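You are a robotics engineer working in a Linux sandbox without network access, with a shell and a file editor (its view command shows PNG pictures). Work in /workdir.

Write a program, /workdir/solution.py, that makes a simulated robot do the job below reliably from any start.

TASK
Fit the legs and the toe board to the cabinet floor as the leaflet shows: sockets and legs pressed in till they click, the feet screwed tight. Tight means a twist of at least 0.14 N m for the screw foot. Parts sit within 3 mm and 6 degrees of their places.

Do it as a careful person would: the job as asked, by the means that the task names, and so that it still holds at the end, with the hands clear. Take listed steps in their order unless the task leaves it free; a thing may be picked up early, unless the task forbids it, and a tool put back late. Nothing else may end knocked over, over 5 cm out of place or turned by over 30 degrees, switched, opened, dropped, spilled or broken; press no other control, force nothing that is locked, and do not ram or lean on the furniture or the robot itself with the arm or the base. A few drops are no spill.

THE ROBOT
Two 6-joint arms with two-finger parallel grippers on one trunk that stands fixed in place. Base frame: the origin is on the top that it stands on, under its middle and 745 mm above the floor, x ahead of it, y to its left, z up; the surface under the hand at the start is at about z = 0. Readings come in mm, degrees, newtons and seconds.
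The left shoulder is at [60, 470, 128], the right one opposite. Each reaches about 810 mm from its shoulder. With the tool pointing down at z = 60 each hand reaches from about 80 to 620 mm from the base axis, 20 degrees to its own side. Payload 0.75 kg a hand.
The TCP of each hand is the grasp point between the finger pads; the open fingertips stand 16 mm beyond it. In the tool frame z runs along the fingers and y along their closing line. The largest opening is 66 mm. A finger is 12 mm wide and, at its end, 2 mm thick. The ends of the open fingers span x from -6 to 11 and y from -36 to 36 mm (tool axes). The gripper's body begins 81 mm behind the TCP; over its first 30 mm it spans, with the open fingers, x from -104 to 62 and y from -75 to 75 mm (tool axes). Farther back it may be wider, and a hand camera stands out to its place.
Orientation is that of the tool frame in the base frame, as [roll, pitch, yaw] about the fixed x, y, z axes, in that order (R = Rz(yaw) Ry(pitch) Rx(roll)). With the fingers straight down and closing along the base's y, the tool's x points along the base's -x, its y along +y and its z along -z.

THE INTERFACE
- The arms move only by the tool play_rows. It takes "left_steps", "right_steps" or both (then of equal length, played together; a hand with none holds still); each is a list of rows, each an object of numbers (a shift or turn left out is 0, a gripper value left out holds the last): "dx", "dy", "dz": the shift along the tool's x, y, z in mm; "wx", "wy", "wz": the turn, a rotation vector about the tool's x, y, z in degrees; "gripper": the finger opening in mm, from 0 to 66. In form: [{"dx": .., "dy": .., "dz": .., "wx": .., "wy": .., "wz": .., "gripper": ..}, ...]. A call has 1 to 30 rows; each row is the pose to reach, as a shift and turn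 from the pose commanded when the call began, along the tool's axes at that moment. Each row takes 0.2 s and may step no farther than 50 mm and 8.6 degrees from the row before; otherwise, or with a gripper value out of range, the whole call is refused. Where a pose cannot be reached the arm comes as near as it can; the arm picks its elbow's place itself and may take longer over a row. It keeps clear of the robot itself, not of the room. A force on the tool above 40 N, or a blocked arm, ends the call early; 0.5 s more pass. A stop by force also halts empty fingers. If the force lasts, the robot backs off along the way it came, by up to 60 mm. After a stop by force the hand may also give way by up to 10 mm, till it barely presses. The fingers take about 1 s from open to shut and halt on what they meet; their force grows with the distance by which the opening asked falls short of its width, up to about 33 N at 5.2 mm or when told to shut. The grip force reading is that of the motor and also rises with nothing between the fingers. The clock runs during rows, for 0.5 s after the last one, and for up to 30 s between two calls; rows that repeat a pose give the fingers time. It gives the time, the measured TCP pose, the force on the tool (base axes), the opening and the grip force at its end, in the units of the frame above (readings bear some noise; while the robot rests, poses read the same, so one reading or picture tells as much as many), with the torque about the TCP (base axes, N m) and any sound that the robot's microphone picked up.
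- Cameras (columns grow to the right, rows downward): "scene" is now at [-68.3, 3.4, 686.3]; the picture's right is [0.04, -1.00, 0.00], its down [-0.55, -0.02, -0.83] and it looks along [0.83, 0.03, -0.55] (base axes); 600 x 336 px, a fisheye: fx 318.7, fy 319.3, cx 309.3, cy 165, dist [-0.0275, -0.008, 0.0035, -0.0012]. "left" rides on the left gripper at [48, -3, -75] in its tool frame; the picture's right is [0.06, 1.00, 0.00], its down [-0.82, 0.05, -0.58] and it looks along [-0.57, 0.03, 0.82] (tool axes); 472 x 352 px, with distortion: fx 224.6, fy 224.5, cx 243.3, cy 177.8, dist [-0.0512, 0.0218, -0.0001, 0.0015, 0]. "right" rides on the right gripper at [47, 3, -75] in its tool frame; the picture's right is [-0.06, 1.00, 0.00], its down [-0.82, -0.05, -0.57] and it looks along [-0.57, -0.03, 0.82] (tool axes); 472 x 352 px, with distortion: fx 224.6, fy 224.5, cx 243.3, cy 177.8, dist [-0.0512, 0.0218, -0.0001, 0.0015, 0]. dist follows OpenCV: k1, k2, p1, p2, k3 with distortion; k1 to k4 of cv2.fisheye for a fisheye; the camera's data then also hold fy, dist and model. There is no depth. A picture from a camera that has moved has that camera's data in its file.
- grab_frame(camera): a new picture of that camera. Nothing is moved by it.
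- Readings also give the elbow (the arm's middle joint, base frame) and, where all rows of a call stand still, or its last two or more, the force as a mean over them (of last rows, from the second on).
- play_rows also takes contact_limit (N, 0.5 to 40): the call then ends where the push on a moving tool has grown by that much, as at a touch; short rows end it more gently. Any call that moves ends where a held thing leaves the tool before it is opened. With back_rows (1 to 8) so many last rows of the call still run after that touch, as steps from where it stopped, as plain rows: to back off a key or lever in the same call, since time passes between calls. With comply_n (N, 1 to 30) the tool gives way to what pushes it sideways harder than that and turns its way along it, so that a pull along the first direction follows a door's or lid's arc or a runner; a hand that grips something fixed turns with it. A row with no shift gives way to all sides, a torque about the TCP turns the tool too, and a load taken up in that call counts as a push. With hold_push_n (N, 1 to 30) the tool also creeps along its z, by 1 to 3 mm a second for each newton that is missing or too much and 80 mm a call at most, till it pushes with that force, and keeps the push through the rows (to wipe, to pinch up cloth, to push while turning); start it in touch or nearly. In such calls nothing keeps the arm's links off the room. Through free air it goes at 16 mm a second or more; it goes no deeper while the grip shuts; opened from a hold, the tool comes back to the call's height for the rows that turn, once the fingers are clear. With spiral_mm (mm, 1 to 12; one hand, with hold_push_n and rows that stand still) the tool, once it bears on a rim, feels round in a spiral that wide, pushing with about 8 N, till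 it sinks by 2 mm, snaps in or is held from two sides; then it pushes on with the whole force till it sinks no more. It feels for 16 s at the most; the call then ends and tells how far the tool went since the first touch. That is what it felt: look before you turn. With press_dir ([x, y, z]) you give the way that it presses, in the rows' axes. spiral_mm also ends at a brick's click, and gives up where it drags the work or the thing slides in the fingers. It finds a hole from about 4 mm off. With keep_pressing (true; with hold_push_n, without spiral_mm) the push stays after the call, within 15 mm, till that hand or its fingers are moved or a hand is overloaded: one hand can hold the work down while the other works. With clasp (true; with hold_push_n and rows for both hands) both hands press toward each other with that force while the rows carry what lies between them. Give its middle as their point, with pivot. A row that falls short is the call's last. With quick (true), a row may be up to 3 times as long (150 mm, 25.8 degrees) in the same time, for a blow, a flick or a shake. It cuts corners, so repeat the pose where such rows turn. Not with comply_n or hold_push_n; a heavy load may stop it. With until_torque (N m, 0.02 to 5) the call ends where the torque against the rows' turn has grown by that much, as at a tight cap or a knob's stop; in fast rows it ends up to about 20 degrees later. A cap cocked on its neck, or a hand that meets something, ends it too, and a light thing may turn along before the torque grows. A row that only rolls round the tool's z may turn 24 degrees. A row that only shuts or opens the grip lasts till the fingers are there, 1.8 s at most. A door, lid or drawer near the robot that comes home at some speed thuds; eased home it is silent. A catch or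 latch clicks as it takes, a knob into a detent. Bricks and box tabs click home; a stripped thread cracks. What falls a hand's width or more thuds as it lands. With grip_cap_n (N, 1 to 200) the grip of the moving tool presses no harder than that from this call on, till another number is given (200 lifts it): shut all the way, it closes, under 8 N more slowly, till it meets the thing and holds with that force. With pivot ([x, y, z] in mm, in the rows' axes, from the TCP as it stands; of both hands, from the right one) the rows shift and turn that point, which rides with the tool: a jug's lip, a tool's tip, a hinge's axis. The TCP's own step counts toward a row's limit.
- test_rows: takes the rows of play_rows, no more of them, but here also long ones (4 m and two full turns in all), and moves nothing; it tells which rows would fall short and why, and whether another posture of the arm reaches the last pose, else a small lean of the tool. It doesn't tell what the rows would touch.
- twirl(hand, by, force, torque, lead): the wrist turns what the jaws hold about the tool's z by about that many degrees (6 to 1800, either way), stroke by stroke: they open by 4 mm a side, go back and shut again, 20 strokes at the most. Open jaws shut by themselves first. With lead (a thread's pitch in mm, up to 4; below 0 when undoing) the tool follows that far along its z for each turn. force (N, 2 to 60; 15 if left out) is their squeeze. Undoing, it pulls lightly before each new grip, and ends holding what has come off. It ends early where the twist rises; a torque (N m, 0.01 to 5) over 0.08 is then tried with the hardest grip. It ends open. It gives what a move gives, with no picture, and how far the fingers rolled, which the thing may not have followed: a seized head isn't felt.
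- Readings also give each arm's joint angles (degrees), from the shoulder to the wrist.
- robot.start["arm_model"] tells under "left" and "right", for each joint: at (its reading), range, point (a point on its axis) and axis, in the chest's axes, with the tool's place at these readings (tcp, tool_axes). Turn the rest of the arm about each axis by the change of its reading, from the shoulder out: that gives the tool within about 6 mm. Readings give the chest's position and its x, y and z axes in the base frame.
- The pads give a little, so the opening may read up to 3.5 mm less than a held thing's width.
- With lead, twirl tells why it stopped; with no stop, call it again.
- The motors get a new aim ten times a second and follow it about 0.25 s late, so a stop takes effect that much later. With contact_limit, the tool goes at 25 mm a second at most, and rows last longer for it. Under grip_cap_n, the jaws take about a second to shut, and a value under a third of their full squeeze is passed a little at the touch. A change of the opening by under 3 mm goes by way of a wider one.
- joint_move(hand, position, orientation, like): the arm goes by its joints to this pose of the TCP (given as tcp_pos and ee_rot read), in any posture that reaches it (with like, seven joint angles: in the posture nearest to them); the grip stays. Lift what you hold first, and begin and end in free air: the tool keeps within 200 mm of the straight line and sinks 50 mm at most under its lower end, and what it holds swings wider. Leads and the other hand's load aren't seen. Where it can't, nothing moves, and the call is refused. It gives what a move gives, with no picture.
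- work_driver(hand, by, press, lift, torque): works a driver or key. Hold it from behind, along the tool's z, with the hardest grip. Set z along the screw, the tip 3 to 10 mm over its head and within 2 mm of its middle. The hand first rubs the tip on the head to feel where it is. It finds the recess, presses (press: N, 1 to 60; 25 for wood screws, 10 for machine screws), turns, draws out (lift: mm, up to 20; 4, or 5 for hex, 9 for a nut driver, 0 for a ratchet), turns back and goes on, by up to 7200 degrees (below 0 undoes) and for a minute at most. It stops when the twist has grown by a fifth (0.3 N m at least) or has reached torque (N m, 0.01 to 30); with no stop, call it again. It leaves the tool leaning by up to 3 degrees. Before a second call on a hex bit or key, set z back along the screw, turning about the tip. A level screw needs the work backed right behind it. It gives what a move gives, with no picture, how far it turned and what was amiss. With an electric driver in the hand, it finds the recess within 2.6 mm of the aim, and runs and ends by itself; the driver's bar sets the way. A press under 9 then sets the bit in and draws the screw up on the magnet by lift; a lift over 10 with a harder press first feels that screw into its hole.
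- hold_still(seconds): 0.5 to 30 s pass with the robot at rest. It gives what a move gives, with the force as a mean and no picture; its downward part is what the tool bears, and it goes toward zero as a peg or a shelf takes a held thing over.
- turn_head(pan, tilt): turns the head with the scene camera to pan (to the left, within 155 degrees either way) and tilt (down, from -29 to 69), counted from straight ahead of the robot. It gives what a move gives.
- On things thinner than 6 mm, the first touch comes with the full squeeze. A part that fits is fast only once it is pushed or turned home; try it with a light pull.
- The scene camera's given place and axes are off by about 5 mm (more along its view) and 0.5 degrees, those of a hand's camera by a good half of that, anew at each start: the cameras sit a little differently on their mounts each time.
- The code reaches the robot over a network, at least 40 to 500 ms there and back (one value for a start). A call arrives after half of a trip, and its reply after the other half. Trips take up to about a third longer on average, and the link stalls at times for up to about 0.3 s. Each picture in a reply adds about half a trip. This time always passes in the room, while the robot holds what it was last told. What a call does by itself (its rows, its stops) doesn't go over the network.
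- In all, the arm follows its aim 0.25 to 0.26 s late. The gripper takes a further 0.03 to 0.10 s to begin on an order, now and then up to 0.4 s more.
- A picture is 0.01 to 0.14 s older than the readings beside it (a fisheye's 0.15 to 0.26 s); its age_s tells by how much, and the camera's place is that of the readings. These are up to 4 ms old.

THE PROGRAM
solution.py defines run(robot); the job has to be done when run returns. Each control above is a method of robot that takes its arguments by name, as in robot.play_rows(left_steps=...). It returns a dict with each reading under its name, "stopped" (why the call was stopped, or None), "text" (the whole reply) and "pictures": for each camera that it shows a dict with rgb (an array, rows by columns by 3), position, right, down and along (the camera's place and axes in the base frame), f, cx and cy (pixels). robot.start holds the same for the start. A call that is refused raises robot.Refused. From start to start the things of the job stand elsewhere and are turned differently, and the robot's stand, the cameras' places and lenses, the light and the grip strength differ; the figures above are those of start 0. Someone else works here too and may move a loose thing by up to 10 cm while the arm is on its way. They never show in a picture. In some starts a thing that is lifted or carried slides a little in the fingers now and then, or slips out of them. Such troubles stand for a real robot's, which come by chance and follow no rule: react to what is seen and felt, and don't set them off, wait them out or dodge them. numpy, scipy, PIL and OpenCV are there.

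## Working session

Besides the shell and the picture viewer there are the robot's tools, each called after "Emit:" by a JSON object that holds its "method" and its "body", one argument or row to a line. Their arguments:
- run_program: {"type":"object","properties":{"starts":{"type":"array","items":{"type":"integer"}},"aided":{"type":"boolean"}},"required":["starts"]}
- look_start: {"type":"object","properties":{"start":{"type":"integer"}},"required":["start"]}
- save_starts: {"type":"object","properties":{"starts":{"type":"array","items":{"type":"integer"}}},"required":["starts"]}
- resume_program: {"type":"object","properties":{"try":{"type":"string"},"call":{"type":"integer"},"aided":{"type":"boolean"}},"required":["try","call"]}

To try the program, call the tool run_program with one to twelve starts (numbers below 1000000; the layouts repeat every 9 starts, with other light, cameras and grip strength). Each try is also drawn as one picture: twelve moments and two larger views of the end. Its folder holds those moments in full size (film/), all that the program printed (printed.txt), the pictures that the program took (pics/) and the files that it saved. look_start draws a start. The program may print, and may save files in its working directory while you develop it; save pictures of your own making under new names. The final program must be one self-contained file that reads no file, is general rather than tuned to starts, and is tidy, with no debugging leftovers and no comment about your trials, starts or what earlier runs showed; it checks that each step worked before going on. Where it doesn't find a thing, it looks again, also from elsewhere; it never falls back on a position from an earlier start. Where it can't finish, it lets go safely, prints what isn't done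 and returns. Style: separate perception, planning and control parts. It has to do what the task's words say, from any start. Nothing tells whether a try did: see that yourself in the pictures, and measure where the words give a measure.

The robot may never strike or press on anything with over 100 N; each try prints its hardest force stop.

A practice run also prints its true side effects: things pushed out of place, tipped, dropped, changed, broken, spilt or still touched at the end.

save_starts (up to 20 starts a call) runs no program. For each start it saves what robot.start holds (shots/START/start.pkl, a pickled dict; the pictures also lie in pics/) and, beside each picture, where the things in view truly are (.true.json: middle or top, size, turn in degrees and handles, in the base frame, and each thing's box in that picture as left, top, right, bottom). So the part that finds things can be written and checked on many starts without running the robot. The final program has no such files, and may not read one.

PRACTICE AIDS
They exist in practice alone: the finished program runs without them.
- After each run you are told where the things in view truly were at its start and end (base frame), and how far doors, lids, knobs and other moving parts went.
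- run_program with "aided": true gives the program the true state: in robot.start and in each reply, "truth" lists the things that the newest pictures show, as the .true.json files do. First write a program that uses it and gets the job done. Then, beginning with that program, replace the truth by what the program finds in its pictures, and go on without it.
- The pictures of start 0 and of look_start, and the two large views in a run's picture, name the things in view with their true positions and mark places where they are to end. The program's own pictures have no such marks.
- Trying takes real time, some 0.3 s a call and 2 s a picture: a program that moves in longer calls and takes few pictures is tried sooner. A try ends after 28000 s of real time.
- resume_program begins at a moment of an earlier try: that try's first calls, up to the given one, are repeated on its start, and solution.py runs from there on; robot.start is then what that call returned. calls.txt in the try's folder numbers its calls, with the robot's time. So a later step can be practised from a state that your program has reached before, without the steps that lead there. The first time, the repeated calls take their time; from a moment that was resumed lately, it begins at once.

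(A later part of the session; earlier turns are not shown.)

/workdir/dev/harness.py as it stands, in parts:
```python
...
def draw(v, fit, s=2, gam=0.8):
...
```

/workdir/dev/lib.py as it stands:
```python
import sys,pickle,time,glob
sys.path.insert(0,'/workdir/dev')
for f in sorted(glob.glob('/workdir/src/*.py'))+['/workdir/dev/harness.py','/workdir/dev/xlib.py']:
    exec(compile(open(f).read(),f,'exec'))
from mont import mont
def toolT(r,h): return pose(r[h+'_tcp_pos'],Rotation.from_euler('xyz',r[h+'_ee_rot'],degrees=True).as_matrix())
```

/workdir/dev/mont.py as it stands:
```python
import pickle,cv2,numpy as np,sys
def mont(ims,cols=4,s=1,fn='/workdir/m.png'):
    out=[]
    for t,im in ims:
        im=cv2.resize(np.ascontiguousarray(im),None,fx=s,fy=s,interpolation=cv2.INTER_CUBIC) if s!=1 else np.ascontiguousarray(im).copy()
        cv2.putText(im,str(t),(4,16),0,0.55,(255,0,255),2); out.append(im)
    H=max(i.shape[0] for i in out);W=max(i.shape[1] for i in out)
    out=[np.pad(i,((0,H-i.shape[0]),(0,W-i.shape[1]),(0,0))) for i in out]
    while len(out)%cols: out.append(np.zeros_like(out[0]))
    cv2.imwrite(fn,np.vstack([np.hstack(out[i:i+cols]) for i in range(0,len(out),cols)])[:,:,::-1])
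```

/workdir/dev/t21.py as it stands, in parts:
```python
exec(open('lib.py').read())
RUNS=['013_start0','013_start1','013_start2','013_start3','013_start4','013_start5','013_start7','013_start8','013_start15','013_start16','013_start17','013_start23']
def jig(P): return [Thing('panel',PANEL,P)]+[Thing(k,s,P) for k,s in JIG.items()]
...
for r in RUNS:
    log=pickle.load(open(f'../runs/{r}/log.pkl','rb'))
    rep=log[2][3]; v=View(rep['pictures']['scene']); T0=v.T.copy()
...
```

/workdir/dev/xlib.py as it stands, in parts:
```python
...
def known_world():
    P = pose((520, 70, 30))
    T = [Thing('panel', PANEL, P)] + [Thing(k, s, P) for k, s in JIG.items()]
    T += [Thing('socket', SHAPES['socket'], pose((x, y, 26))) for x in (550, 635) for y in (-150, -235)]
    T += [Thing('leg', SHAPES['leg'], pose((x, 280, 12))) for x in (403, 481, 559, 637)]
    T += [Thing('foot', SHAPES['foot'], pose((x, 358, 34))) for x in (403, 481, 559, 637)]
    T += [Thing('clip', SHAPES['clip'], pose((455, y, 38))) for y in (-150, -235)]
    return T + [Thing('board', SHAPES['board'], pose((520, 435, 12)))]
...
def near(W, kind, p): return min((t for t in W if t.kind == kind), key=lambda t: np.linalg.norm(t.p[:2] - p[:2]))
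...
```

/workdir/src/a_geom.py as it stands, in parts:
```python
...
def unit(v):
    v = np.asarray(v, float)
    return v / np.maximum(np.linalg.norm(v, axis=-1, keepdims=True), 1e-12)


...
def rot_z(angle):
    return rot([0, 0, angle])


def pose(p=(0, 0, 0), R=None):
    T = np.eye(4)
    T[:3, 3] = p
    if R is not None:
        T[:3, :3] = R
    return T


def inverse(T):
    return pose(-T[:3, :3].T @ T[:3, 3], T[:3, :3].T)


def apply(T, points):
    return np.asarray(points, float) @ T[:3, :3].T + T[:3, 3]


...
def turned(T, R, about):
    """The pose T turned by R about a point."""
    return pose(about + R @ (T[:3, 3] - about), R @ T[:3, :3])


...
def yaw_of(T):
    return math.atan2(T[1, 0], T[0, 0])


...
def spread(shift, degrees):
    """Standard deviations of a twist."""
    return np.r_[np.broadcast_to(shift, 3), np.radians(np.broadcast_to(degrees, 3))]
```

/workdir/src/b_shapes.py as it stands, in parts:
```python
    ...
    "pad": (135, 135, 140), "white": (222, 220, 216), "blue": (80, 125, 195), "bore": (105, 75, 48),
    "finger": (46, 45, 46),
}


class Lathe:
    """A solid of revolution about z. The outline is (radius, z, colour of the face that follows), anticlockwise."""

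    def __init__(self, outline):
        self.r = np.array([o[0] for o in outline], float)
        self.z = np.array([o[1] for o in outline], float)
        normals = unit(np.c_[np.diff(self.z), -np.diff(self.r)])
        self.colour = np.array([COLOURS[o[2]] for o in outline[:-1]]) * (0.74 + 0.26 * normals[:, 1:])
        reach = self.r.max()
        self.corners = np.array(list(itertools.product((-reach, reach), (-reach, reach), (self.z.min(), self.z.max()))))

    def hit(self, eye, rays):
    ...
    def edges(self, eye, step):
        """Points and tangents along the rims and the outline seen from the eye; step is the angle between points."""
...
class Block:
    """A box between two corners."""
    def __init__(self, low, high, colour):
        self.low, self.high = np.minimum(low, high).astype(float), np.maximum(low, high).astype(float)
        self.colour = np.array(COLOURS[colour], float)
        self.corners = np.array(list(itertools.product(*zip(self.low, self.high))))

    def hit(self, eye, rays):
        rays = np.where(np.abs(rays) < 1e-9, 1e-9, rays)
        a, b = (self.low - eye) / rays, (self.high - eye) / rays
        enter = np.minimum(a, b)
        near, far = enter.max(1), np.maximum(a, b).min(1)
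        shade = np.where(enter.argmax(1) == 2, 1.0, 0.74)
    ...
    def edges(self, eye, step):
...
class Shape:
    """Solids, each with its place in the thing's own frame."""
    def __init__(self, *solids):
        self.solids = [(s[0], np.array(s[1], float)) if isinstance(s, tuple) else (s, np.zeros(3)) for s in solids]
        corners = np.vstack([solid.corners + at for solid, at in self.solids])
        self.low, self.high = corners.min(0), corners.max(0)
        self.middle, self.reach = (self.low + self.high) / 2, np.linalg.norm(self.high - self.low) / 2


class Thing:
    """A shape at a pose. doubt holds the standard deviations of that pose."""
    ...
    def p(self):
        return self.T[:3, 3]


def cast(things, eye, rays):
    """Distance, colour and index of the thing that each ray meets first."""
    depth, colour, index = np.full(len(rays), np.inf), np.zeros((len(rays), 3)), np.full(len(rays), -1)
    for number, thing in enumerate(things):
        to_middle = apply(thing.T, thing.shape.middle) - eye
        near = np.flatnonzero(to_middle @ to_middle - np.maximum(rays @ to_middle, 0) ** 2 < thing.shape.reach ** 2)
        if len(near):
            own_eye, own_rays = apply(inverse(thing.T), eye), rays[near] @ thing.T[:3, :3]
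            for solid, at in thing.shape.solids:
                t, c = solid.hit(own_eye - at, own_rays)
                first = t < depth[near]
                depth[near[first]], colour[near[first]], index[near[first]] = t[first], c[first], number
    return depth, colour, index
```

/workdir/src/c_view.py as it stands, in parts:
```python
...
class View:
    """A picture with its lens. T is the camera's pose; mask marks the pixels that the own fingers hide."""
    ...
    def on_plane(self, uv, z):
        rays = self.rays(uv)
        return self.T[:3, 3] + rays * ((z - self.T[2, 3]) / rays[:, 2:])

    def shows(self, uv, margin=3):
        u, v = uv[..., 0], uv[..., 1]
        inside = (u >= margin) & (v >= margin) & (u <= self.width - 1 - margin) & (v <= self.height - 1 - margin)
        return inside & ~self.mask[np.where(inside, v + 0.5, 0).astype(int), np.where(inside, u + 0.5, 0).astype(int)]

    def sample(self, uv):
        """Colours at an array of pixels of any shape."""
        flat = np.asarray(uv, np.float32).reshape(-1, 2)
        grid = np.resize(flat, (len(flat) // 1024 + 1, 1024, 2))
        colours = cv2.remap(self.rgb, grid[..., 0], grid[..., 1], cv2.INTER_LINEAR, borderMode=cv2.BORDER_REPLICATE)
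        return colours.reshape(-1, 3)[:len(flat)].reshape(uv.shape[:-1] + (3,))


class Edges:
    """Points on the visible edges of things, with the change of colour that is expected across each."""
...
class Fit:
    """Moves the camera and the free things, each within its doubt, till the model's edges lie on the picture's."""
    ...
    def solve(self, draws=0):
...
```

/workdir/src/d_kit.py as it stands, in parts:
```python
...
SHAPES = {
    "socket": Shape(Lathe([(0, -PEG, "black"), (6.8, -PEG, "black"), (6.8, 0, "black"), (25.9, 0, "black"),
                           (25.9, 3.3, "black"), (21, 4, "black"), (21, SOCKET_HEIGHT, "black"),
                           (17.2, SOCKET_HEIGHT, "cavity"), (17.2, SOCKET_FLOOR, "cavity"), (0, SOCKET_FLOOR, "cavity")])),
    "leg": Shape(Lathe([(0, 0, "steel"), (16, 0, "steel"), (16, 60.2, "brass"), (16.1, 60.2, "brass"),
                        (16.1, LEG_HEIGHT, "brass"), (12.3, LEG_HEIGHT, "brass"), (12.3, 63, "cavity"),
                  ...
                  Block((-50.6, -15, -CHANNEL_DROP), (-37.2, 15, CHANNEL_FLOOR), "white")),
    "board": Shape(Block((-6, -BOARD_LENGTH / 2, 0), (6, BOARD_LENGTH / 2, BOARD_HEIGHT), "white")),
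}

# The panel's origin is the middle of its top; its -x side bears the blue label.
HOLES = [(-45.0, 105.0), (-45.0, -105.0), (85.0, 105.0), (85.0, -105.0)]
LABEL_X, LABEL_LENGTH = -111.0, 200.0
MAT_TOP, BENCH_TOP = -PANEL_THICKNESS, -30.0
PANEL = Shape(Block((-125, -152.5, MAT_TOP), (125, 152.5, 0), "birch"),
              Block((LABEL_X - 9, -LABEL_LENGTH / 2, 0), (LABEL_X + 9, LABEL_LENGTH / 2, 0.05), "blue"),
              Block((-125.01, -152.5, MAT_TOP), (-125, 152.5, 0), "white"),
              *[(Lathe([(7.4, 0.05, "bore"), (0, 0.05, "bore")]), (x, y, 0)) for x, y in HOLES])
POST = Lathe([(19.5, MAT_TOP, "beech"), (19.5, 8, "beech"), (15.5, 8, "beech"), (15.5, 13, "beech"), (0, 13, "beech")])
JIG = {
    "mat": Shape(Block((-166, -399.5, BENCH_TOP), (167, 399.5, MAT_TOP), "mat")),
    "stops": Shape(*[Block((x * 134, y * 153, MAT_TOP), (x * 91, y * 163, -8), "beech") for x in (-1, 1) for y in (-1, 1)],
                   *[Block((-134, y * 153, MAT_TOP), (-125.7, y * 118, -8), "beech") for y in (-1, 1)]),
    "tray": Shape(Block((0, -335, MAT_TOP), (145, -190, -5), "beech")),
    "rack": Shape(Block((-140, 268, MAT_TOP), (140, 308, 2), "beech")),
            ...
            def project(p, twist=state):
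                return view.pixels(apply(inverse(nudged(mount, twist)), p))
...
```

```bash
cd /workdir && ls runs/010_start0 runs/010_start0/film | head -70 | tr '\n' ' '; cd dev; python3 - <<'E'
import cv2,glob
from mont import mont
fs=sorted(glob.glob('/workdir/runs/010_start0/film/*'))
print([(f.split('/')[-1],cv2.imread(f).shape) for f in fs if cv2.imread(f) is not None])
E
grep -vE "servo|mount" ../runs/010_start3/printed.txt | cut -c1-150 | sed -n '16,70p'
```

```text
runs/010_start0: calls.txt film film.png fit_0012.jpg fit_0016.jpg fit_0020.jpg fit_0022.jpg fit_0026.jpg fit_0037.jpg fit_0041.jpg fit_0055.jpg fit_0059.jpg fit_0063.jpg fit_0065.jpg fit_0069.jpg fit_0072.jpg fit_0075.jpg fit_0079.jpg fit_0083.jpg fit_0087.jpg fit_0089.jpg fit_0093.jpg fit_0097.jpg fit_0103.jpg fit_0112.jpg fit_0121.jpg fit_0130.jpg fit_0139.jpg fit_0148.jpg fit_0157.jpg fit_0166.jpg fit_0175.jpg fit_0184.jpg fit_0193.jpg fit_0202.jpg log.pkl pics printed.txt solution.py state_79.pkl state_97.pkl  runs/010_start0/film: 00_0s.png 01_24s.png 02_41s.png 03_66s.png 04_91s.png 05_109s.png 06_138s.png 07_162s.png 08_206s.png 09_259s.png 10_309s.png 11_380s.png [('00_0s.png', (400, 640, 3)), ('01_24s.png', (400, 640, 3)), ('02_41s.png', (400, 640, 3)), ('03_66s.png', (400, 640, 3)), ('04_91s.png', (400, 640, 3)), ('05_109s.png', (400, 640, 3)), ('06_138s.png', (400, 640, 3)), ('07_162s.png', (400, 640, 3)), ('08_206s.png', (400, 640, 3)), ('09_259s.png', (400, 640, 3)), ('10_309s.png', (400, 640, 3)), ('11_380s.png', (400, 640, 3))]
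  released [-0.27  0.49  0.3   0.13 -0.01 -0.01] []
   [44] after socket [475.01 -35.18  31.08] lean [-2.17 -2.04] [  0.69 110.  ] ([475.0, -35.0, 38.0], [19.0, 56.0], 103.0, 0)
   [62] pre leg [401.8  279.91  11.86] lean [-0. -0.] [  0.52 127.  ] ([403.0, 280.0, 46.0], [12.0, 80.0], 90.0, 0)
settle (3, array([ 1.47, -0.22,  3.1 ]))
grip 31.3 33.3 [-1.87 -0.47 -2.92  0.17  0.4  -0.1 ]
   [68] held [-1.28  0.31  1.13 -0.47 -1.13  0.49] sup [  0.59 155.  ] [  0.65 496.  ] at [402.93 278.88  11.61] lean [-1.38 -0.08] ([402.0, 279.0, 46
lifted 31.3 [ 1.7  0.  -7.1] []
   [70] held [-0.35  0.05  2.22 -0.11  1.01  0.13] sup [  0.63 138.  ] [  0.75 606.  ] at [404.14 277.29  38.19] lean [-0.39 -0.69] ([402.0, 278.0, 74
   [74] held [ 0.33 -0.01 -0.36  0.07  0.05 -0.14] sup [  0.59 145.  ] [  0.72 491.  ] at [476.26 -33.66  62.78] lean [ 0.22 -0.09] ([475.0, -35.0, 38
  enter (2, 0) settle 0 [-0.17  0.1   0.35] -> [ 1.12 -0.45 12.26] [-5.1  5.1  0.2] []
  enter (0, 3) settle 0 [-0.82 -0.2   0.7 ] -> [ 1.7   2.27 20.78] [0.3 0.  7.3] []
  enter (0, 0) settle 4 [-0.07  0.45  1.13] -> [ 1.49 -0.92 17.85] [ 2.3 -2.4  5.4] []
   [85] held [ 1.82 -0.02 -1.88  0.03  2.15 -0.16] sup [  0.51 128.  ] [  0.69 461.  ] at [474.92 -34.17  50.6 ] lean [ 1.16 -1.09] ([475.0, -35.0, 38
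    press 3 [ 1.   -0.9  -0.53] [ 3.  -4.4  9.7] 31.3 ['heard: snap']
    press 8 [ 0.6  -0.51 -0.6 ] [  8.4 -10.3  11.9] 31.3 []
   [88] held [ 0.74 -0.08 -0.91  0.01  0.77 -0.02] sup [  0.5 110. ] [  0.64 375.  ] at [475.18 -34.79  32.45] lean [ 0.22 -0.2 ] ([475.0, -34.0, 38.0
  released [ 0.29  0.39  0.1   0.1  -0.12 -0.05] []
   [92] after leg [475.22 -34.33  32.3 ] lean [-0.   -0.39] [  0.65 115.  ] ([474.0, -34.0, 38.0], [19.0, 56.0], 102.0, 0)
   [98] pre clip [ 455.79 -150.34   38.18] lean [-0. -0.] [  0.91 142.  ] ([439.0, -150.0, 31.0], [12.0, 50.0], 90.0, 0)
settle (1, array([ 0.9 , -0.33,  0.38]))
grip 41.5 33.0 [-0.78  0.71 -0.67  0.19 -0.02  0.18]
   [102] held [-0.34  0.48  0.71  0.45 -0.55 -0.08] sup [  0.64 229.  ] [  0.65 497.  ] at [ 455.74 -148.89   37.6 ] lean [-0.76 -0.08] ([439.0, -149.
lifted 41.5 [ 1.   2.  -6.3] []
   [104] held [ 0.   -0.03 -0.02  0.13 -0.03  0.04] sup [  0.56 267.  ] [  0.62 612.  ] at [ 454.28 -150.88   56.3 ] lean [-0.83 -0.05] ([438.0, -151.
   [108] held [-0.48  0.07 -0.47 -0.21 -2.42 -0.16] sup [  0.54 248.  ] [  0.67 486.  ] at [475.9  -35.78 113.53] lean [-2.31 -1.12] ([459.0, -36.0, 1
CHECKPOINT 108 
  enter (2, 0) settle 1 [-0.31  0.21 -0.59] -> [ 1.16  1.06 37.31] [0.4 0.  2.4] []
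  enter (0, 1.2) settle 3 [ 0.17 -0.75  0.61] -> [ 0.61  1.34 36.4 ] [-1.1 -1.2  5. ] []
  enter (0, 0) settle 3 [-0.03 -0.07 -0.99] -> [ 0.26  0.31 37.01] [-0.1 -1.5  2.5] []
   clip 30 [ 0.85  1.41 34.82] [-2.6 -2.4 10.1] []
   clip 20 [ 0.06  0.27 16.86] [1.1 2.2 3.6] []
   clip 10 [0.2  0.08 7.27] [0.4 1.4 4. ] []
   clip 0 [ 0.86 -0.05  1.2 ] [0.  0.6 9.5] []
   [126] held [ 0.01  0.1  -0.95 -3.58 -0.39 -3.48] sup [  0.46 188.  ] [  0.54 401.  ] at [475.47 -35.26  56.71] lean [-0.25 -1.27] ([458.0, -36.0, 5
  released [-0.1  -0.09  0.1   0.08  0.03 -0.05] []
   [130] after clip [474.88 -35.17  56.27] lean [-0.82 -0.13] [ 0.76 65.  ] ([459.0, -36.0, 49.0], [30.0, 68.0], 95.0, 0)
```

```bash
cd /workdir/dev; python3 - <<'E'
import cv2,glob,pickle
from mont import mont
ims=[(n,cv2.imread(f'/workdir/runs/010_start0/film/{n}.png')[:,:,::-1]) for n in ('02_41s','05_109s')]
log=pickle.load(open('../runs/013_start5/log.pkl','rb'))
im=log[5][3]['pictures']['scene']['rgb']
ims.append(('head',cv2.resize(im[10:210,200:520],None,fx=2,fy=2,interpolation=cv2.INTER_CUBIC)))
mont(ims,3,1)
E
```

```text
(no output)
```

View /workdir/m.png

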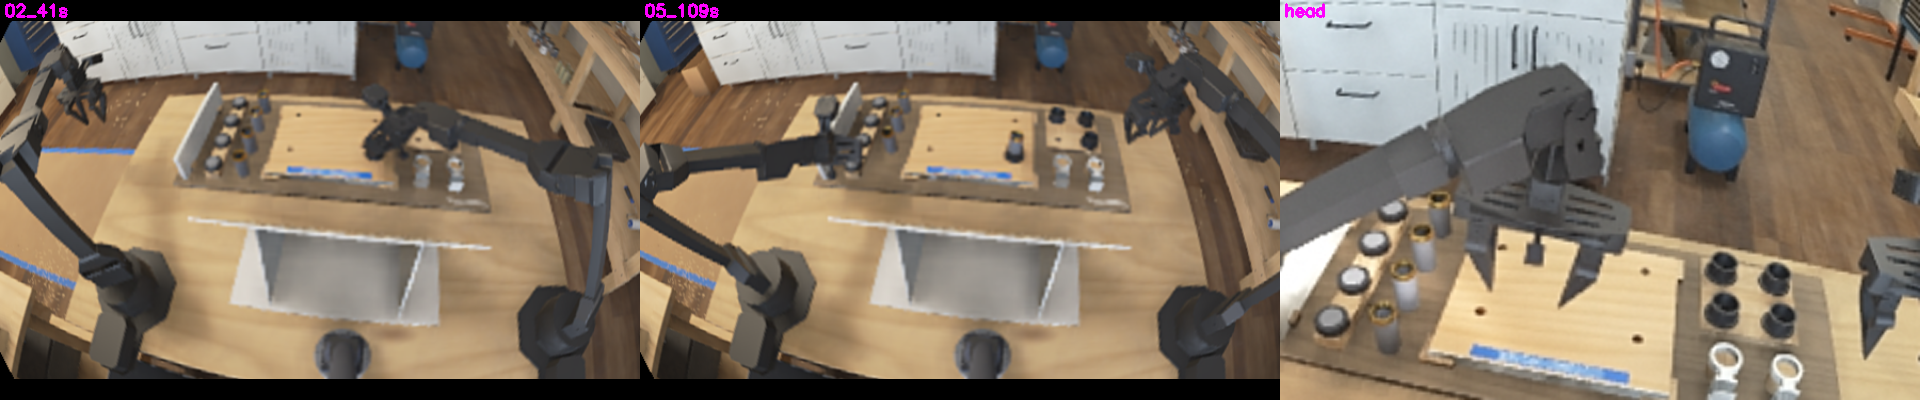

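```bash
cd /workdir && python3 - <<'E'
s=open('src/b_shapes.py').read()
s=s.replace('''        reach = self.r.max()
        self.corners = np.array(list(itertools.product((-reach, reach), (-reach, reach), (self.z.min(), self.z.max()))))
''','''        around = np.linspace(0, 2 * math.pi, 16, endpoint=False)
        self.walls = [(max(r0, r1), z0, z1) for r0, r1, z0, z1 in zip(self.r, self.r[1:], self.z, self.z[1:]) if z1 > z0]
        rims = {(r, z) for r, z0, z1 in self.walls for z in np.linspace(z0, z1, 2 + int((z1 - z0) / 25))}
        self.skin = np.vstack([np.c_[r * np.cos(around), r * np.sin(around), z + 0 * around] for r, z in sorted(rims)])

    def distance(self, points):
        """Distance of the points from the solid, hollows counted as filled; below zero inside."""
        radius = np.hypot(points[..., 0], points[..., 1])
        return np.min([box_distance(np.stack([radius - r, np.abs(points[..., 2] - (z0 + z1) / 2) - (z1 - z0) / 2], -1))
                       for r, z0, z1 in self.walls], 0)
''')
s=s.replace('''class Lathe:''','''def box_distance(excess):
    return np.linalg.norm(np.maximum(excess, 0), axis=-1) + np.minimum(excess.max(-1), 0)


class Lathe:''')
s=s.replace('''zip(self.low, self.high))))

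    def hit''','''zip(self.low, self.high))))
        self.skin = np.array(list(itertools.product(*(np.linspace(a, b, 2 + int((b - a) / 25)) for a, b in zip(self.low, self.high)))))

    def distance(self, points):
        return box_distance(np.maximum(self.low - points, points - self.high))

    def hit''')
s=s.replace('''        corners = np.vstack([solid.corners + at for solid, at in self.solids])
        self.low, self.high = corners.min(0), corners.max(0)
''','''        self.skin = np.vstack([solid.skin + at for solid, at in self.solids])
        self.low, self.high = self.skin.min(0), self.skin.max(0)
''')
s=s.replace('''        return self.T[:3, 3]


def cast''','''        return self.T[:3, 3]

    @property
    def middle(self):
        return apply(self.T, self.shape.middle)

    def distance(self, points):
        own = apply(inverse(self.T), points)
        return np.min([solid.distance(own - at) for solid, at in self.shape.solids], 0)


def cast''')
s=s.replace("to_middle = apply(thing.T, thing.shape.middle) - eye","to_middle = thing.middle - eye")
s=s.replace('''    "finger": (46, 45, 46),\n''','''    "card": (200, 195, 190),\n''')
open('src/b_shapes.py','w').write(s)
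s=open('src/d_kit.py').read()
s=s.replace('''BOARD_HEIGHT), "white")),
}''','''BOARD_HEIGHT), "white")),
    "easel": Shape(Block((-96, -210, 0), (96, 210, 2), "card"),
                   *[Block((94 - 149 * s, -210, 264 * s - 2), (98 - 149 * s, 210, 264 * s + 2), "white")
                     for s in np.linspace(0.125, 1, 8)]),
}''')
s=s.replace('''*[(Lathe([(7.4, 0.05, "bore"), (0, 0.05, "bore")]), (x, y, 0)) for x, y in HOLES])''','''*[(Lathe([(7.4, 0, "bore"), (7.4, 0.05, "bore"), (0, 0.05, "bore")]), (x, y, 0)) for x, y in HOLES])''')
open('src/d_kit.py','w').write(s)
s=open('src/c_view.py').read().rstrip('\n')+'\n'
s=s.replace('''    def sample(self, uv):''','''    def hide(self, middles, radii):
        """Masks what lies behind some balls."""
        mask = self.mask.astype(np.uint8)
        sizes = 1.15 * self.K[0, 0] * radii / np.maximum(np.linalg.norm(middles - self.T[:3, 3], axis=1), radii)
        for uv, size in zip(self.project(middles), sizes):
            cv2.circle(mask, tuple(uv.round().astype(int).tolist()), int(size + 3), 1, -1)
        self.mask = mask > 0

    def sample(self, uv):''')
open('src/c_view.py','w').write(s)
E
cat > src/e_search.py <<'E'


# ======================================================================================
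# Perception: finding the panel, and parts whose place is not known
# ======================================================================================

KIT = {"socket": 4, "leg": 4, "clip": 2, "foot": 4, "board": 1}
ROUND = ("socket", "leg", "foot")

# How a part can rest on a flat top, as (pitch, roll) in degrees; it is supplied in the first way.
RESTS = {
    "socket": [(0, 0), (30, 0), (102, 0), (180, 0)],
    "leg": [(0, 0), (90, 0), (180, 0)],
    "foot": [(0, 0), (55, 0), (90, 0), (180, 0)],
    "clip": [(25, 0), (180, 0), (-90, 0), (0, 90), (0, -90)],
    "board": [(0, 0), (90, 0)],
    "easel": [(0, 0)],
}
# What holds a part upright in the jig, and the height of the part's origin over its top.
NESTS = {"socket": ("tray", 0.0), "foot": ("rack", 2.0), "clip": ("posts", -5.0)}


def jig_at(T):
    return [Thing("panel", PANEL, T)] + [Thing(name, shape, T) for name, shape in JIG.items()]


def attitude(rest, yaw=0.0):
    return Rotation.from_euler("xyz", [math.radians(rest[1]), math.radians(rest[0]), yaw]).as_matrix()


def stand_height(kind, R):
    """The height of the origin of a part that rests on a flat top, turned by R."""
    return -(SHAPES[kind].skin @ R[2]).min()


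def tops_under(jig, xy):
    """Height of the jig or bench at these places, and the number of the thing that is met there."""
    eye = np.r_[xy.mean(0), 1e6]
    rays = unit(np.c_[xy, np.zeros(len(xy))] - eye)
    depth, _, index = cast(jig, eye, rays)
    return eye[2] + rays[:, 2] * depth, index


def find_panel(view):
    """The panel's pose, level on the bench, from its blue label and the edges round it. The view is aligned to it."""
    red, _, blue = np.moveaxis(view.rgb, -1, 0)
    tape = cv2.morphologyEx(((blue > 1.25 * red + 8) & ~view.mask).astype(np.uint8), cv2.MORPH_CLOSE, np.ones((5, 9)))
    count, patches = cv2.connectedComponents(tape)
    stated, fits = view.T, []
    for number in range(1, count):
        view.T = stated
        spots = view.on_plane(np.argwhere(patches == number)[:, ::-1], -BENCH_TOP)[:, :2]
        middle, size, angle = cv2.minAreaRect(spots.astype(np.float32))
        if abs(max(size) - LABEL_LENGTH) < 50 and min(size) < 50:
            for yaw in np.radians(angle + 90 * (size[0] > size[1]) + np.array([0, 180])):
                view.T = stated
                T = pose((*middle, -BENCH_TOP), rot_z(yaw)) @ pose((-LABEL_X, 0, 0))
                loose = np.diag(spread((8, 10, 4), (0.7, 0.7, 2.5)) ** 2)
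                fit = Fit(view, jig_at(T), loose, pivot=np.r_[middle, -BENCH_TOP]).solve(3000)
                fits.append((fit.support()[0], inverse(view.T) @ T))
    support, seen = max(fits, key=lambda fit: fit[0], default=(0, None))
    view.T = stated
    if support < 0.5:
        return None
    T = stated @ seen
    T = pose(view.on_plane(view.project(T[None, :3, 3]), -BENCH_TOP)[0], rot_z(yaw_of(T)))
    view.T = T @ inverse(seen)
    return T


def tones(rgb):
    """Warmth and lightness of colours, each in units of what the light may change."""
    level = np.log(rgb + 10.0)
    return np.stack([(level[..., 0] - level[..., 2]) / 0.13, level.mean(-1) / 0.4], -1)


class Finder:
    """Tries parts in all their resting poses where a picture is greyer than the drawing of the known things."""

    def __init__(self, view, jig, known):
        self.view, self.jig, self.eye = view, jig, view.T[:3, 3]
        self.stride = 1 if view.fisheye else 2
        u, v = np.meshgrid(np.arange(0, view.width, self.stride), np.arange(0, view.height, self.stride))
        self.rays, self.size = view.rays(np.stack([u, v], -1)), u.shape
        picture = view.rgb[v, u].reshape(-1, 3)
        self.depth, colour, _ = cast(jig + known, self.eye, self.rays)
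        self.usable = np.isfinite(self.depth) & ~view.mask[v, u].ravel()
        self.trust = np.c_[np.clip((256 - picture.max(1)) / 12, 0.25, 1), np.ones(len(picture))]
        self.seen, drawn = tones(picture), tones(colour)
        if self.usable.any():
            self.seen -= np.median((self.seen - drawn)[self.usable], 0)
        self.misfit = self.loss(slice(None), drawn)
        grey = self.usable & ((drawn - self.seen)[:, 0] * self.trust[:, 0] > 1.5)
        self.grey = cv2.blur(grey.reshape(self.size).astype(np.float32), (7, 7)).ravel() > 0.3

    def loss(self, cells, expected):
        return np.log1p((((self.seen[cells] - expected) * self.trust[cells]) ** 2).sum(-1))

    def cells(self, points):
        uv = self.view.project(points)
        inside = self.view.shows(uv, self.stride)
        u, v = np.moveaxis(np.where(inside[..., None], uv / self.stride + 0.5, 0).astype(int), -1, 0)
        return v * self.size[1] + u, inside

    def rate(self, kind, R, places):
        """How much better the picture is explained by a part at each of some close places: in all, and by area."""
        thing = Thing(kind, SHAPES[kind], pose(places.mean(0), R))
        toward = thing.middle - self.eye
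        across = unit(np.cross(toward, self.view.T[:3, 0]))
        grid = np.linspace(-1, 1, 24) * thing.shape.reach
        rays = unit(toward + grid[:, None, None] * across + grid[:, None] * unit(np.cross(toward, across))).reshape(-1, 3)
        depth, colour, index = cast([thing], self.eye, rays)
        points = (self.eye + rays[index == 0] * depth[index == 0, None] - thing.p) + places[:, None]
        cells, inside = self.cells(points)
        shown = inside & self.usable[cells] & (self.depth[cells] > np.linalg.norm(points - self.eye, axis=-1) - 2)
        gain = ((self.misfit[cells] - self.loss(cells, tones(colour[index == 0]))) * shown).sum(1)
        return gain * (grid[1] - grid[0]) ** 2, gain / max(points.shape[1], 1)

    def polished(self, kind, T):
        """The best pose near T, with its ratings."""
        around = np.array(list(itertools.product((-1, 0, 1), (-1, 0, 1), (0,)))) * SHAPES[kind].reach
        for share in (0.07, 0.04, 0.02, 0.01):
            trials = []
            for turn in (0,) if kind in ROUND and abs(T[2, 2]) > 0.99 else (-1.5 * share, 0, 1.5 * share):
                U = turned(T, rot_z(turn), apply(T, SHAPES[kind].middle))
                places = U[:3, 3] + share * around
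                trials += zip(*self.rate(kind, U[:3, :3], places), (pose(p, U[:3, :3]) for p in places))
            gain, share_explained, T = max(trials, key=lambda trial: trial[0])
        return gain, share_explained, kind, T

    def guesses(self, kind, rests, area):
        """The best poses of a kind of part in each tile of the area, which is (low x and y, high x and y)."""
        shape, found = SHAPES[kind], {}
        xy = np.stack(np.meshgrid(*(np.arange(a, b, shape.reach / 8) for a, b in zip(*area))), -1).reshape(-1, 2)
        tops, under = tops_under(self.jig, xy)
        names = np.array([thing.kind for thing in self.jig] + ["floor"])[under]
        nest, nested = NESTS.get(kind, ("", 0.0))
        flat = np.isin(names, ("panel", "mat", "tray", "rack", "backdrop"))
        ways = [(rest, flat, stand_height(kind, attitude(rest))) for rest in rests] + [((0, 0), names == nest, nested)]
        for rest, allowed, height in ways:
            plain = kind in ROUND and rest[0] % 180 == 0
            for yaw in [0] if plain else np.radians(np.arange(0, 360, 20 if shape.reach < 100 else 10)):
                R = attitude(rest, yaw)
                places = np.c_[xy, tops + height][allowed]
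                cells, inside = self.cells(places + R @ shape.middle)
                places = places[inside & self.grey[cells]]
                tiles = np.round(places / [1.6 * shape.reach, 1.6 * shape.reach, 6]) @ [1, 1e3, 1e6]
                for tile in np.unique(tiles):
                    gain = self.rate(kind, R, places[tiles == tile])[0]
                    p = places[tiles == tile][gain.argmax()]
                    key = (rest, *np.round(p / (0.8 * shape.reach)))
                    if gain.max() > found.get(key, (0,))[0]:
                        found[key] = (gain.max(), pose(p, R))
        return [T for _, T in sorted(found.values(), key=lambda guess: -guess[0])]

    def take(self, thing):
        depth, colour, _ = cast([thing], self.eye, self.rays)
        cells = np.flatnonzero(depth < self.depth)
        self.depth[cells], self.misfit[cells] = depth[cells], np.minimum(self.misfit[cells], self.loss(cells, tones(colour[cells])))

    def find(self, wanted, area, fallen=False):
        """Up to so many things of each wanted kind; with fallen, also those that no longer stand as supplied."""
        queue, found = [], []
        for kind, count in wanted.items():
            rests = RESTS[kind] if fallen else [] if kind in NESTS else RESTS[kind][:1]
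            queue += [self.polished(kind, T) for T in self.guesses(kind, rests, area)[:8 + 4 * count]]
        while queue:
            queue.sort(key=lambda guess: guess[0])
            _, share, kind, T = queue.pop()
            thing = Thing(kind, SHAPES[kind], T, spread((5, 5, 1), (0, 0, 0 if kind in ROUND and abs(T[2, 2]) > 0.99 else 5)))
            free = all(other.distance(apply(T, thing.shape.skin)).min() > -8 for other in found)
            if free and share > self.ENOUGH and sum(other.kind == kind for other in found) < wanted[kind]:
                found.append(thing)
                self.take(thing)
                queue = [(*(r[0] for r in self.rate(k, U[:3, :3], U[None, :3, 3])), k, U) for _, _, k, U in queue]
                thing.share = share
        return found

    ENOUGH = 0.15
E
cd dev && cat > t22.py <<'E'
exec(open('lib.py').read())
RUNS=['013_start0','013_start1','013_start2','013_start3','013_start4','013_start5','013_start7','013_start8','013_start15','013_start16','013_start17','013_start23']
TRUE=known_world()[8:]
ims=[]
for r in RUNS[int(sys.argv[1])::int(sys.argv[2])]:
    log=pickle.load(open(f'../runs/{r}/log.pkl','rb'))
    rep=log[2][3]; v=View(rep['pictures']['scene']); t0=time.time()
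    P=find_panel(v); t1=time.time()
    if P is None: print(r,'NO PANEL'); continue
    jig=jig_at(P); F=Finder(v,jig,[]); t2=time.time()
    es=F.find({'easel':1},((50,-400),(400,500))); t3=time.time()
    parts=F.find(KIT,((300,-420),(740,560))); t4=time.time()
    B=pose((520,70,30))@inverse(P)
    print(r,P[:3,3],round(math.degrees(yaw_of(P)),2),'t',np.diff([t0,t1,t2,t3,t4]).round(1),[(apply(B,e.p).round(),round(math.degrees(yaw_of(B@e.T))),round(e.share,2)) for e in es])
    out=[]
    for p in parts:
        q=apply(B,p.p); t=near(TRUE,p.kind,q); out.append(f'{p.kind[:2]}{np.linalg.norm((q-t.p)[:2]):.0f}/{p.share:.1f}'+(f'/{math.degrees(yaw_of(B@p.T)):.0f}' if p.kind in('clip','board') else ''))
    print('   ',len(parts),' '.join(sorted(out)))
    f=Fit(v,jig+parts+es,wanted=parts+es); f.edges=Edges(v,f.things,f.wanted); f.matched=np.ones(len(f.edges.owner))
    ims.append((r,draw(v,f)[60:620,200:1000]))
mont(ims,3,0.8)
E
timeout 560 python3 t22.py 0 1
```

```text
013_start0 [528.85  61.57  30.  ] -0.51 t [0.2 0.2 0.7 0.9] [(array([175.,  26.,   0.]), 180, np.float64(0.92))]
    14 bo1/1.1/91 cl1/1.0/-2 cl2/1.1/-0 fo1/0.3 fo1/0.3 fo3/0.2 fo3/0.3 le694/1.4 le695/0.3 le696/0.4 so1/0.7 so1/0.9 so3/0.8 so4/0.9
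013_start1 [527.85  75.75  30.  ] -0.32 t [0.2 0.2 0.6 0.9] [(array([173.,  56.,   0.]), 3, np.float64(1.48))]
    11 bo13/0.9/90 cl1/0.9/-2 cl1/1.0/-1 fo1/0.6 fo2/0.6 fo3/0.4 le626/1.1 so0/0.4 so1/0.4 so2/0.5 so3/0.3
013_start2 NO PANEL
013_start3 [533.08  72.63  30.  ] 0.02 t [0.2 0.2 0.5 1.1] [(array([173., -19.,   0.]), 3, np.float64(1.38))]
    14 bo4/1.1/91 cl1/0.7/3 cl3/0.5/1 fo2/0.5 fo2/0.5 fo2/0.6 fo4/0.3 le582/0.2 le595/0.8 le707/0.3 so1/0.4 so1/0.5 so2/0.4 so2/0.4
013_start4 NO PANEL
013_start5 [510.58  77.36  30.  ] 0.37 t [0.2 0.1 0.5 1.1] [(array([140., 139.,   0.]), 11, np.float64(0.27))]
    10 bo112/0.5/56 cl2/0.9/0 cl2/0.9/1 le225/0.4 le66/0.2 le713/1.3 so1/0.2 so1/0.4 so1/0.5 so2/0.3
013_start7 [517.69  76.83  30.  ] 0.13 t [0.2 0.1 0.5 0.6] [(array([171., 138.,   0.]), 1, np.float64(1.12))]
    8 cl1/1.1/1 cl2/1.0/-2 fo1/0.5 fo2/0.5 fo3/0.2 fo3/0.5 so2/0.3 so2/0.5
013_start8 [519.36  67.48  30.  ] -0.12 t [0.2 0.1 0.5 0.9] [(array([169., 179.,   0.]), 0, np.float64(1.66))]
    12 bo2/1.0/91 cl0/0.9/-2 cl2/0.9/2 fo0/0.8 fo1/0.7 fo2/0.7 fo3/0.4 le635/1.0 so1/0.3 so2/0.5 so2/0.5 so4/0.3
013_start15 [525.71  75.48  30.  ] 0.21 t [0.2 0.2 0.5 0.7] [(array([178., 214.,   0.]), 177, np.float64(0.76))]
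    11 bo44/0.4/92 cl1/0.4/2 cl2/0.4/-4 fo1/0.4 fo2/0.4 fo2/0.5 fo2/0.5 so1/0.3 so1/0.4 so2/0.3 so5/0.3
013_start16 [507.06  59.63  30.  ] -0.4 t [0.2 0.2 0.6 0.7] [(array([173., 138.,   0.]), 2, np.float64(1.23))]
    5 bo4/0.6/90 cl2/0.7/2 fo2/0.2 fo2/0.2 le628/0.5
013_start17 [516.39  64.4   30.  ] 0.23 t [0.2 0.1 0.6 0.7] [(array([170., 179.,   0.]), 0, np.float64(1.28))]
    10 bo9/1.0/90 cl1/1.1/-0 cl2/1.1/1 fo2/0.3 fo2/0.4 fo3/0.3 so1/0.4 so2/0.2 so2/0.3 so3/0.2
013_start23 [520.77  73.94  30.  ] 0.17 t [0.2 0.2 0.6 1. ] [(array([168., 127.,   0.]), 2, np.float64(1.71))]
    13 bo20/1.2/89 cl1/1.2/1 cl2/1.3/1 fo2/0.5 fo2/0.7 fo3/0.2 fo3/0.5 le6/0.2 le710/0.3 so1/0.6 so2/0.6 so3/0.6 so6/0.5
```

```bash
cd /workdir/dev && cat > t23.py <<'E'
exec(open('lib.py').read())
RUNS=['013_start0','013_start1','013_start2','013_start3','013_start4','013_start5','013_start7','013_start8','013_start15','013_start16','013_start17','013_start23']
W=known_world(); W[-1].T=pose((520,435,12),rot_z(math.pi/2))
for t in W:
    if t.kind=='socket': t.T[2,3]=25
ims=[]
ks=['panel','mat','backdrop','rack','socket','leg','foot','clip','board']; print(ks)
for r in RUNS:
    log=pickle.load(open(f'../runs/{r}/log.pkl','rb'))
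    v=View(log[2][3]['pictures']['scene'])
    Fit(v,W,np.diag(spread(7,0.7)**2)).solve(2000)
    u,w=np.meshgrid(np.arange(600),np.arange(336)); rays=v.rays(np.stack([u,w],-1))
    d,c,i=cast(W,v.T[:3,3],rays); names=np.array([t.kind for t in W]+[''])[i]
    s=tones(v.rgb.reshape(-1,3)); D=s-tones(c); o=np.median(D[names=='mat'],0)
    print(r[4:].ljust(8),o.round(1),' '.join(str(np.median((D-o)[names==k],0).round(1)).ljust(11) for k in ks))
    if r in [RUNS[k] for k in (0,2,5,9)]:
        crop=lambda a:cv2.resize(np.clip(a,0,255).astype(np.uint8).reshape(336,600,3)[50:190,140:460],None,fx=2,fy=2,interpolation=cv2.INTER_NEAREST)
        ims+=[(r,crop(v.rgb)),('',crop(c)),('',crop(np.repeat(128+30*(D-o)[:,:1],3,1)))]
mont(ims,3,1)
E
python3 t23.py
```

```text
['panel', 'mat', 'backdrop', 'rack', 'socket', 'leg', 'foot', 'clip', 'board']
start0   [-0.1  0.2] [ 0.1 -0.2] [0. 0.]     [-0.6 -0.3] [-0.8 -0.5] [1.  0.3]   [ 0.8 -0.1] [1.2 0.2]   [ 0.2 -0.4] [ 0.3 -0.8]
start1   [-0.4  0.5] [-0.1 -0.2] [0. 0.]     [-0.7 -0.2] [-0.8 -0.5] [1.5 0.4]   [ 1.  -0.1] [1.1 0.3]   [ 0.4 -0.3] [ 0.4 -0.3]
start2   [0.4 0.3] [-0.2 -0.1] [0. 0.]     [-0.7 -0.2] [-0.9 -0.4] [1.7 0.4]   [0.9 0.1]   [1.2 0.4]   [ 0.4 -0.3] [ 0.3 -0.2]
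start3   [-0.7  0.1] [ 0.  -0.1] [0. 0.]     [-0.6 -0.1] [-0.8 -0.3] [1.5 0.4]   [0.9 0.1]   [1.  0.4]   [ 0.6 -0.4] [ 0.3 -0.1]
start4   [-0.4  0.5] [-1.3 -0.1] [0. 0.]     [-1.  -0.4] [-0.9 -0.4] [1.9 0.4]   [ 1.6 -0.2] [1.3 0.1]   [ 0.4 -0.5] [ 0.5 -0.2]
start5   [-0.5  0.3] [-0.4 -0.1] [0. 0.]     [-0.9 -0.1] [-0.3 -0.1] [1.5 0.5]   [1.7 0.2]   [1.6 0.7]   [ 0.3 -0.2] [0.4 0.3]  
start7   [0.7 0. ] [-0.7  0.1] [0. 0.]     [-1.   0.1] [-0.8 -0.7] [1.2 0.8]   [ 1.6 -0.2] [1.  0.1]   [0.  0.3]   [ 0.8 -0.4]
start8   [ 0.4 -0.2] [ 0.  -0.1] [0. 0.]     [-0.6 -0. ] [-0.9 -0.5] [1.5 0.6]   [1.1 0.1]   [1.  0.3]   [ 0.5 -0.1] [ 0.5 -0.2]
start15  [-0.6  0.4] [-0.1 -0.2] [0. 0.]     [-0.9  0. ] [-0.7 -0.7] [1.2 0.7]   [0.9 0.2]   [ 1.  -0.1] [0.6 0.2]   [ 0.5 -0.4]
start16  [0.3 0.4] [-1.  -0.2] [0. 0.]     [-1.3 -0.1] [-0.9 -0.5] [1.5 0.7]   [1.  0.2]   [0.9 0.3]   [ 0.2 -0.1] [ 0.1 -0.1]
start17  [-0.1  0.6] [-0.5 -0.2] [0. 0.]     [-0.6 -0.3] [-0.8 -0.9] [1.4 0.7]   [ 0.9 -0.1] [ 1.3 -0.1] [ 0.1 -0.1] [ 0.3 -0.5]
start23  [-0.4  0. ] [ 0.1 -0.1] [0. 0.]     [-0.5 -0.2] [-0.7 -0.6] [1.4 0.6]   [0.9 0. ]   [1.3 0.2]   [0.4 0.1]   [ 0.2 -0.1]
```

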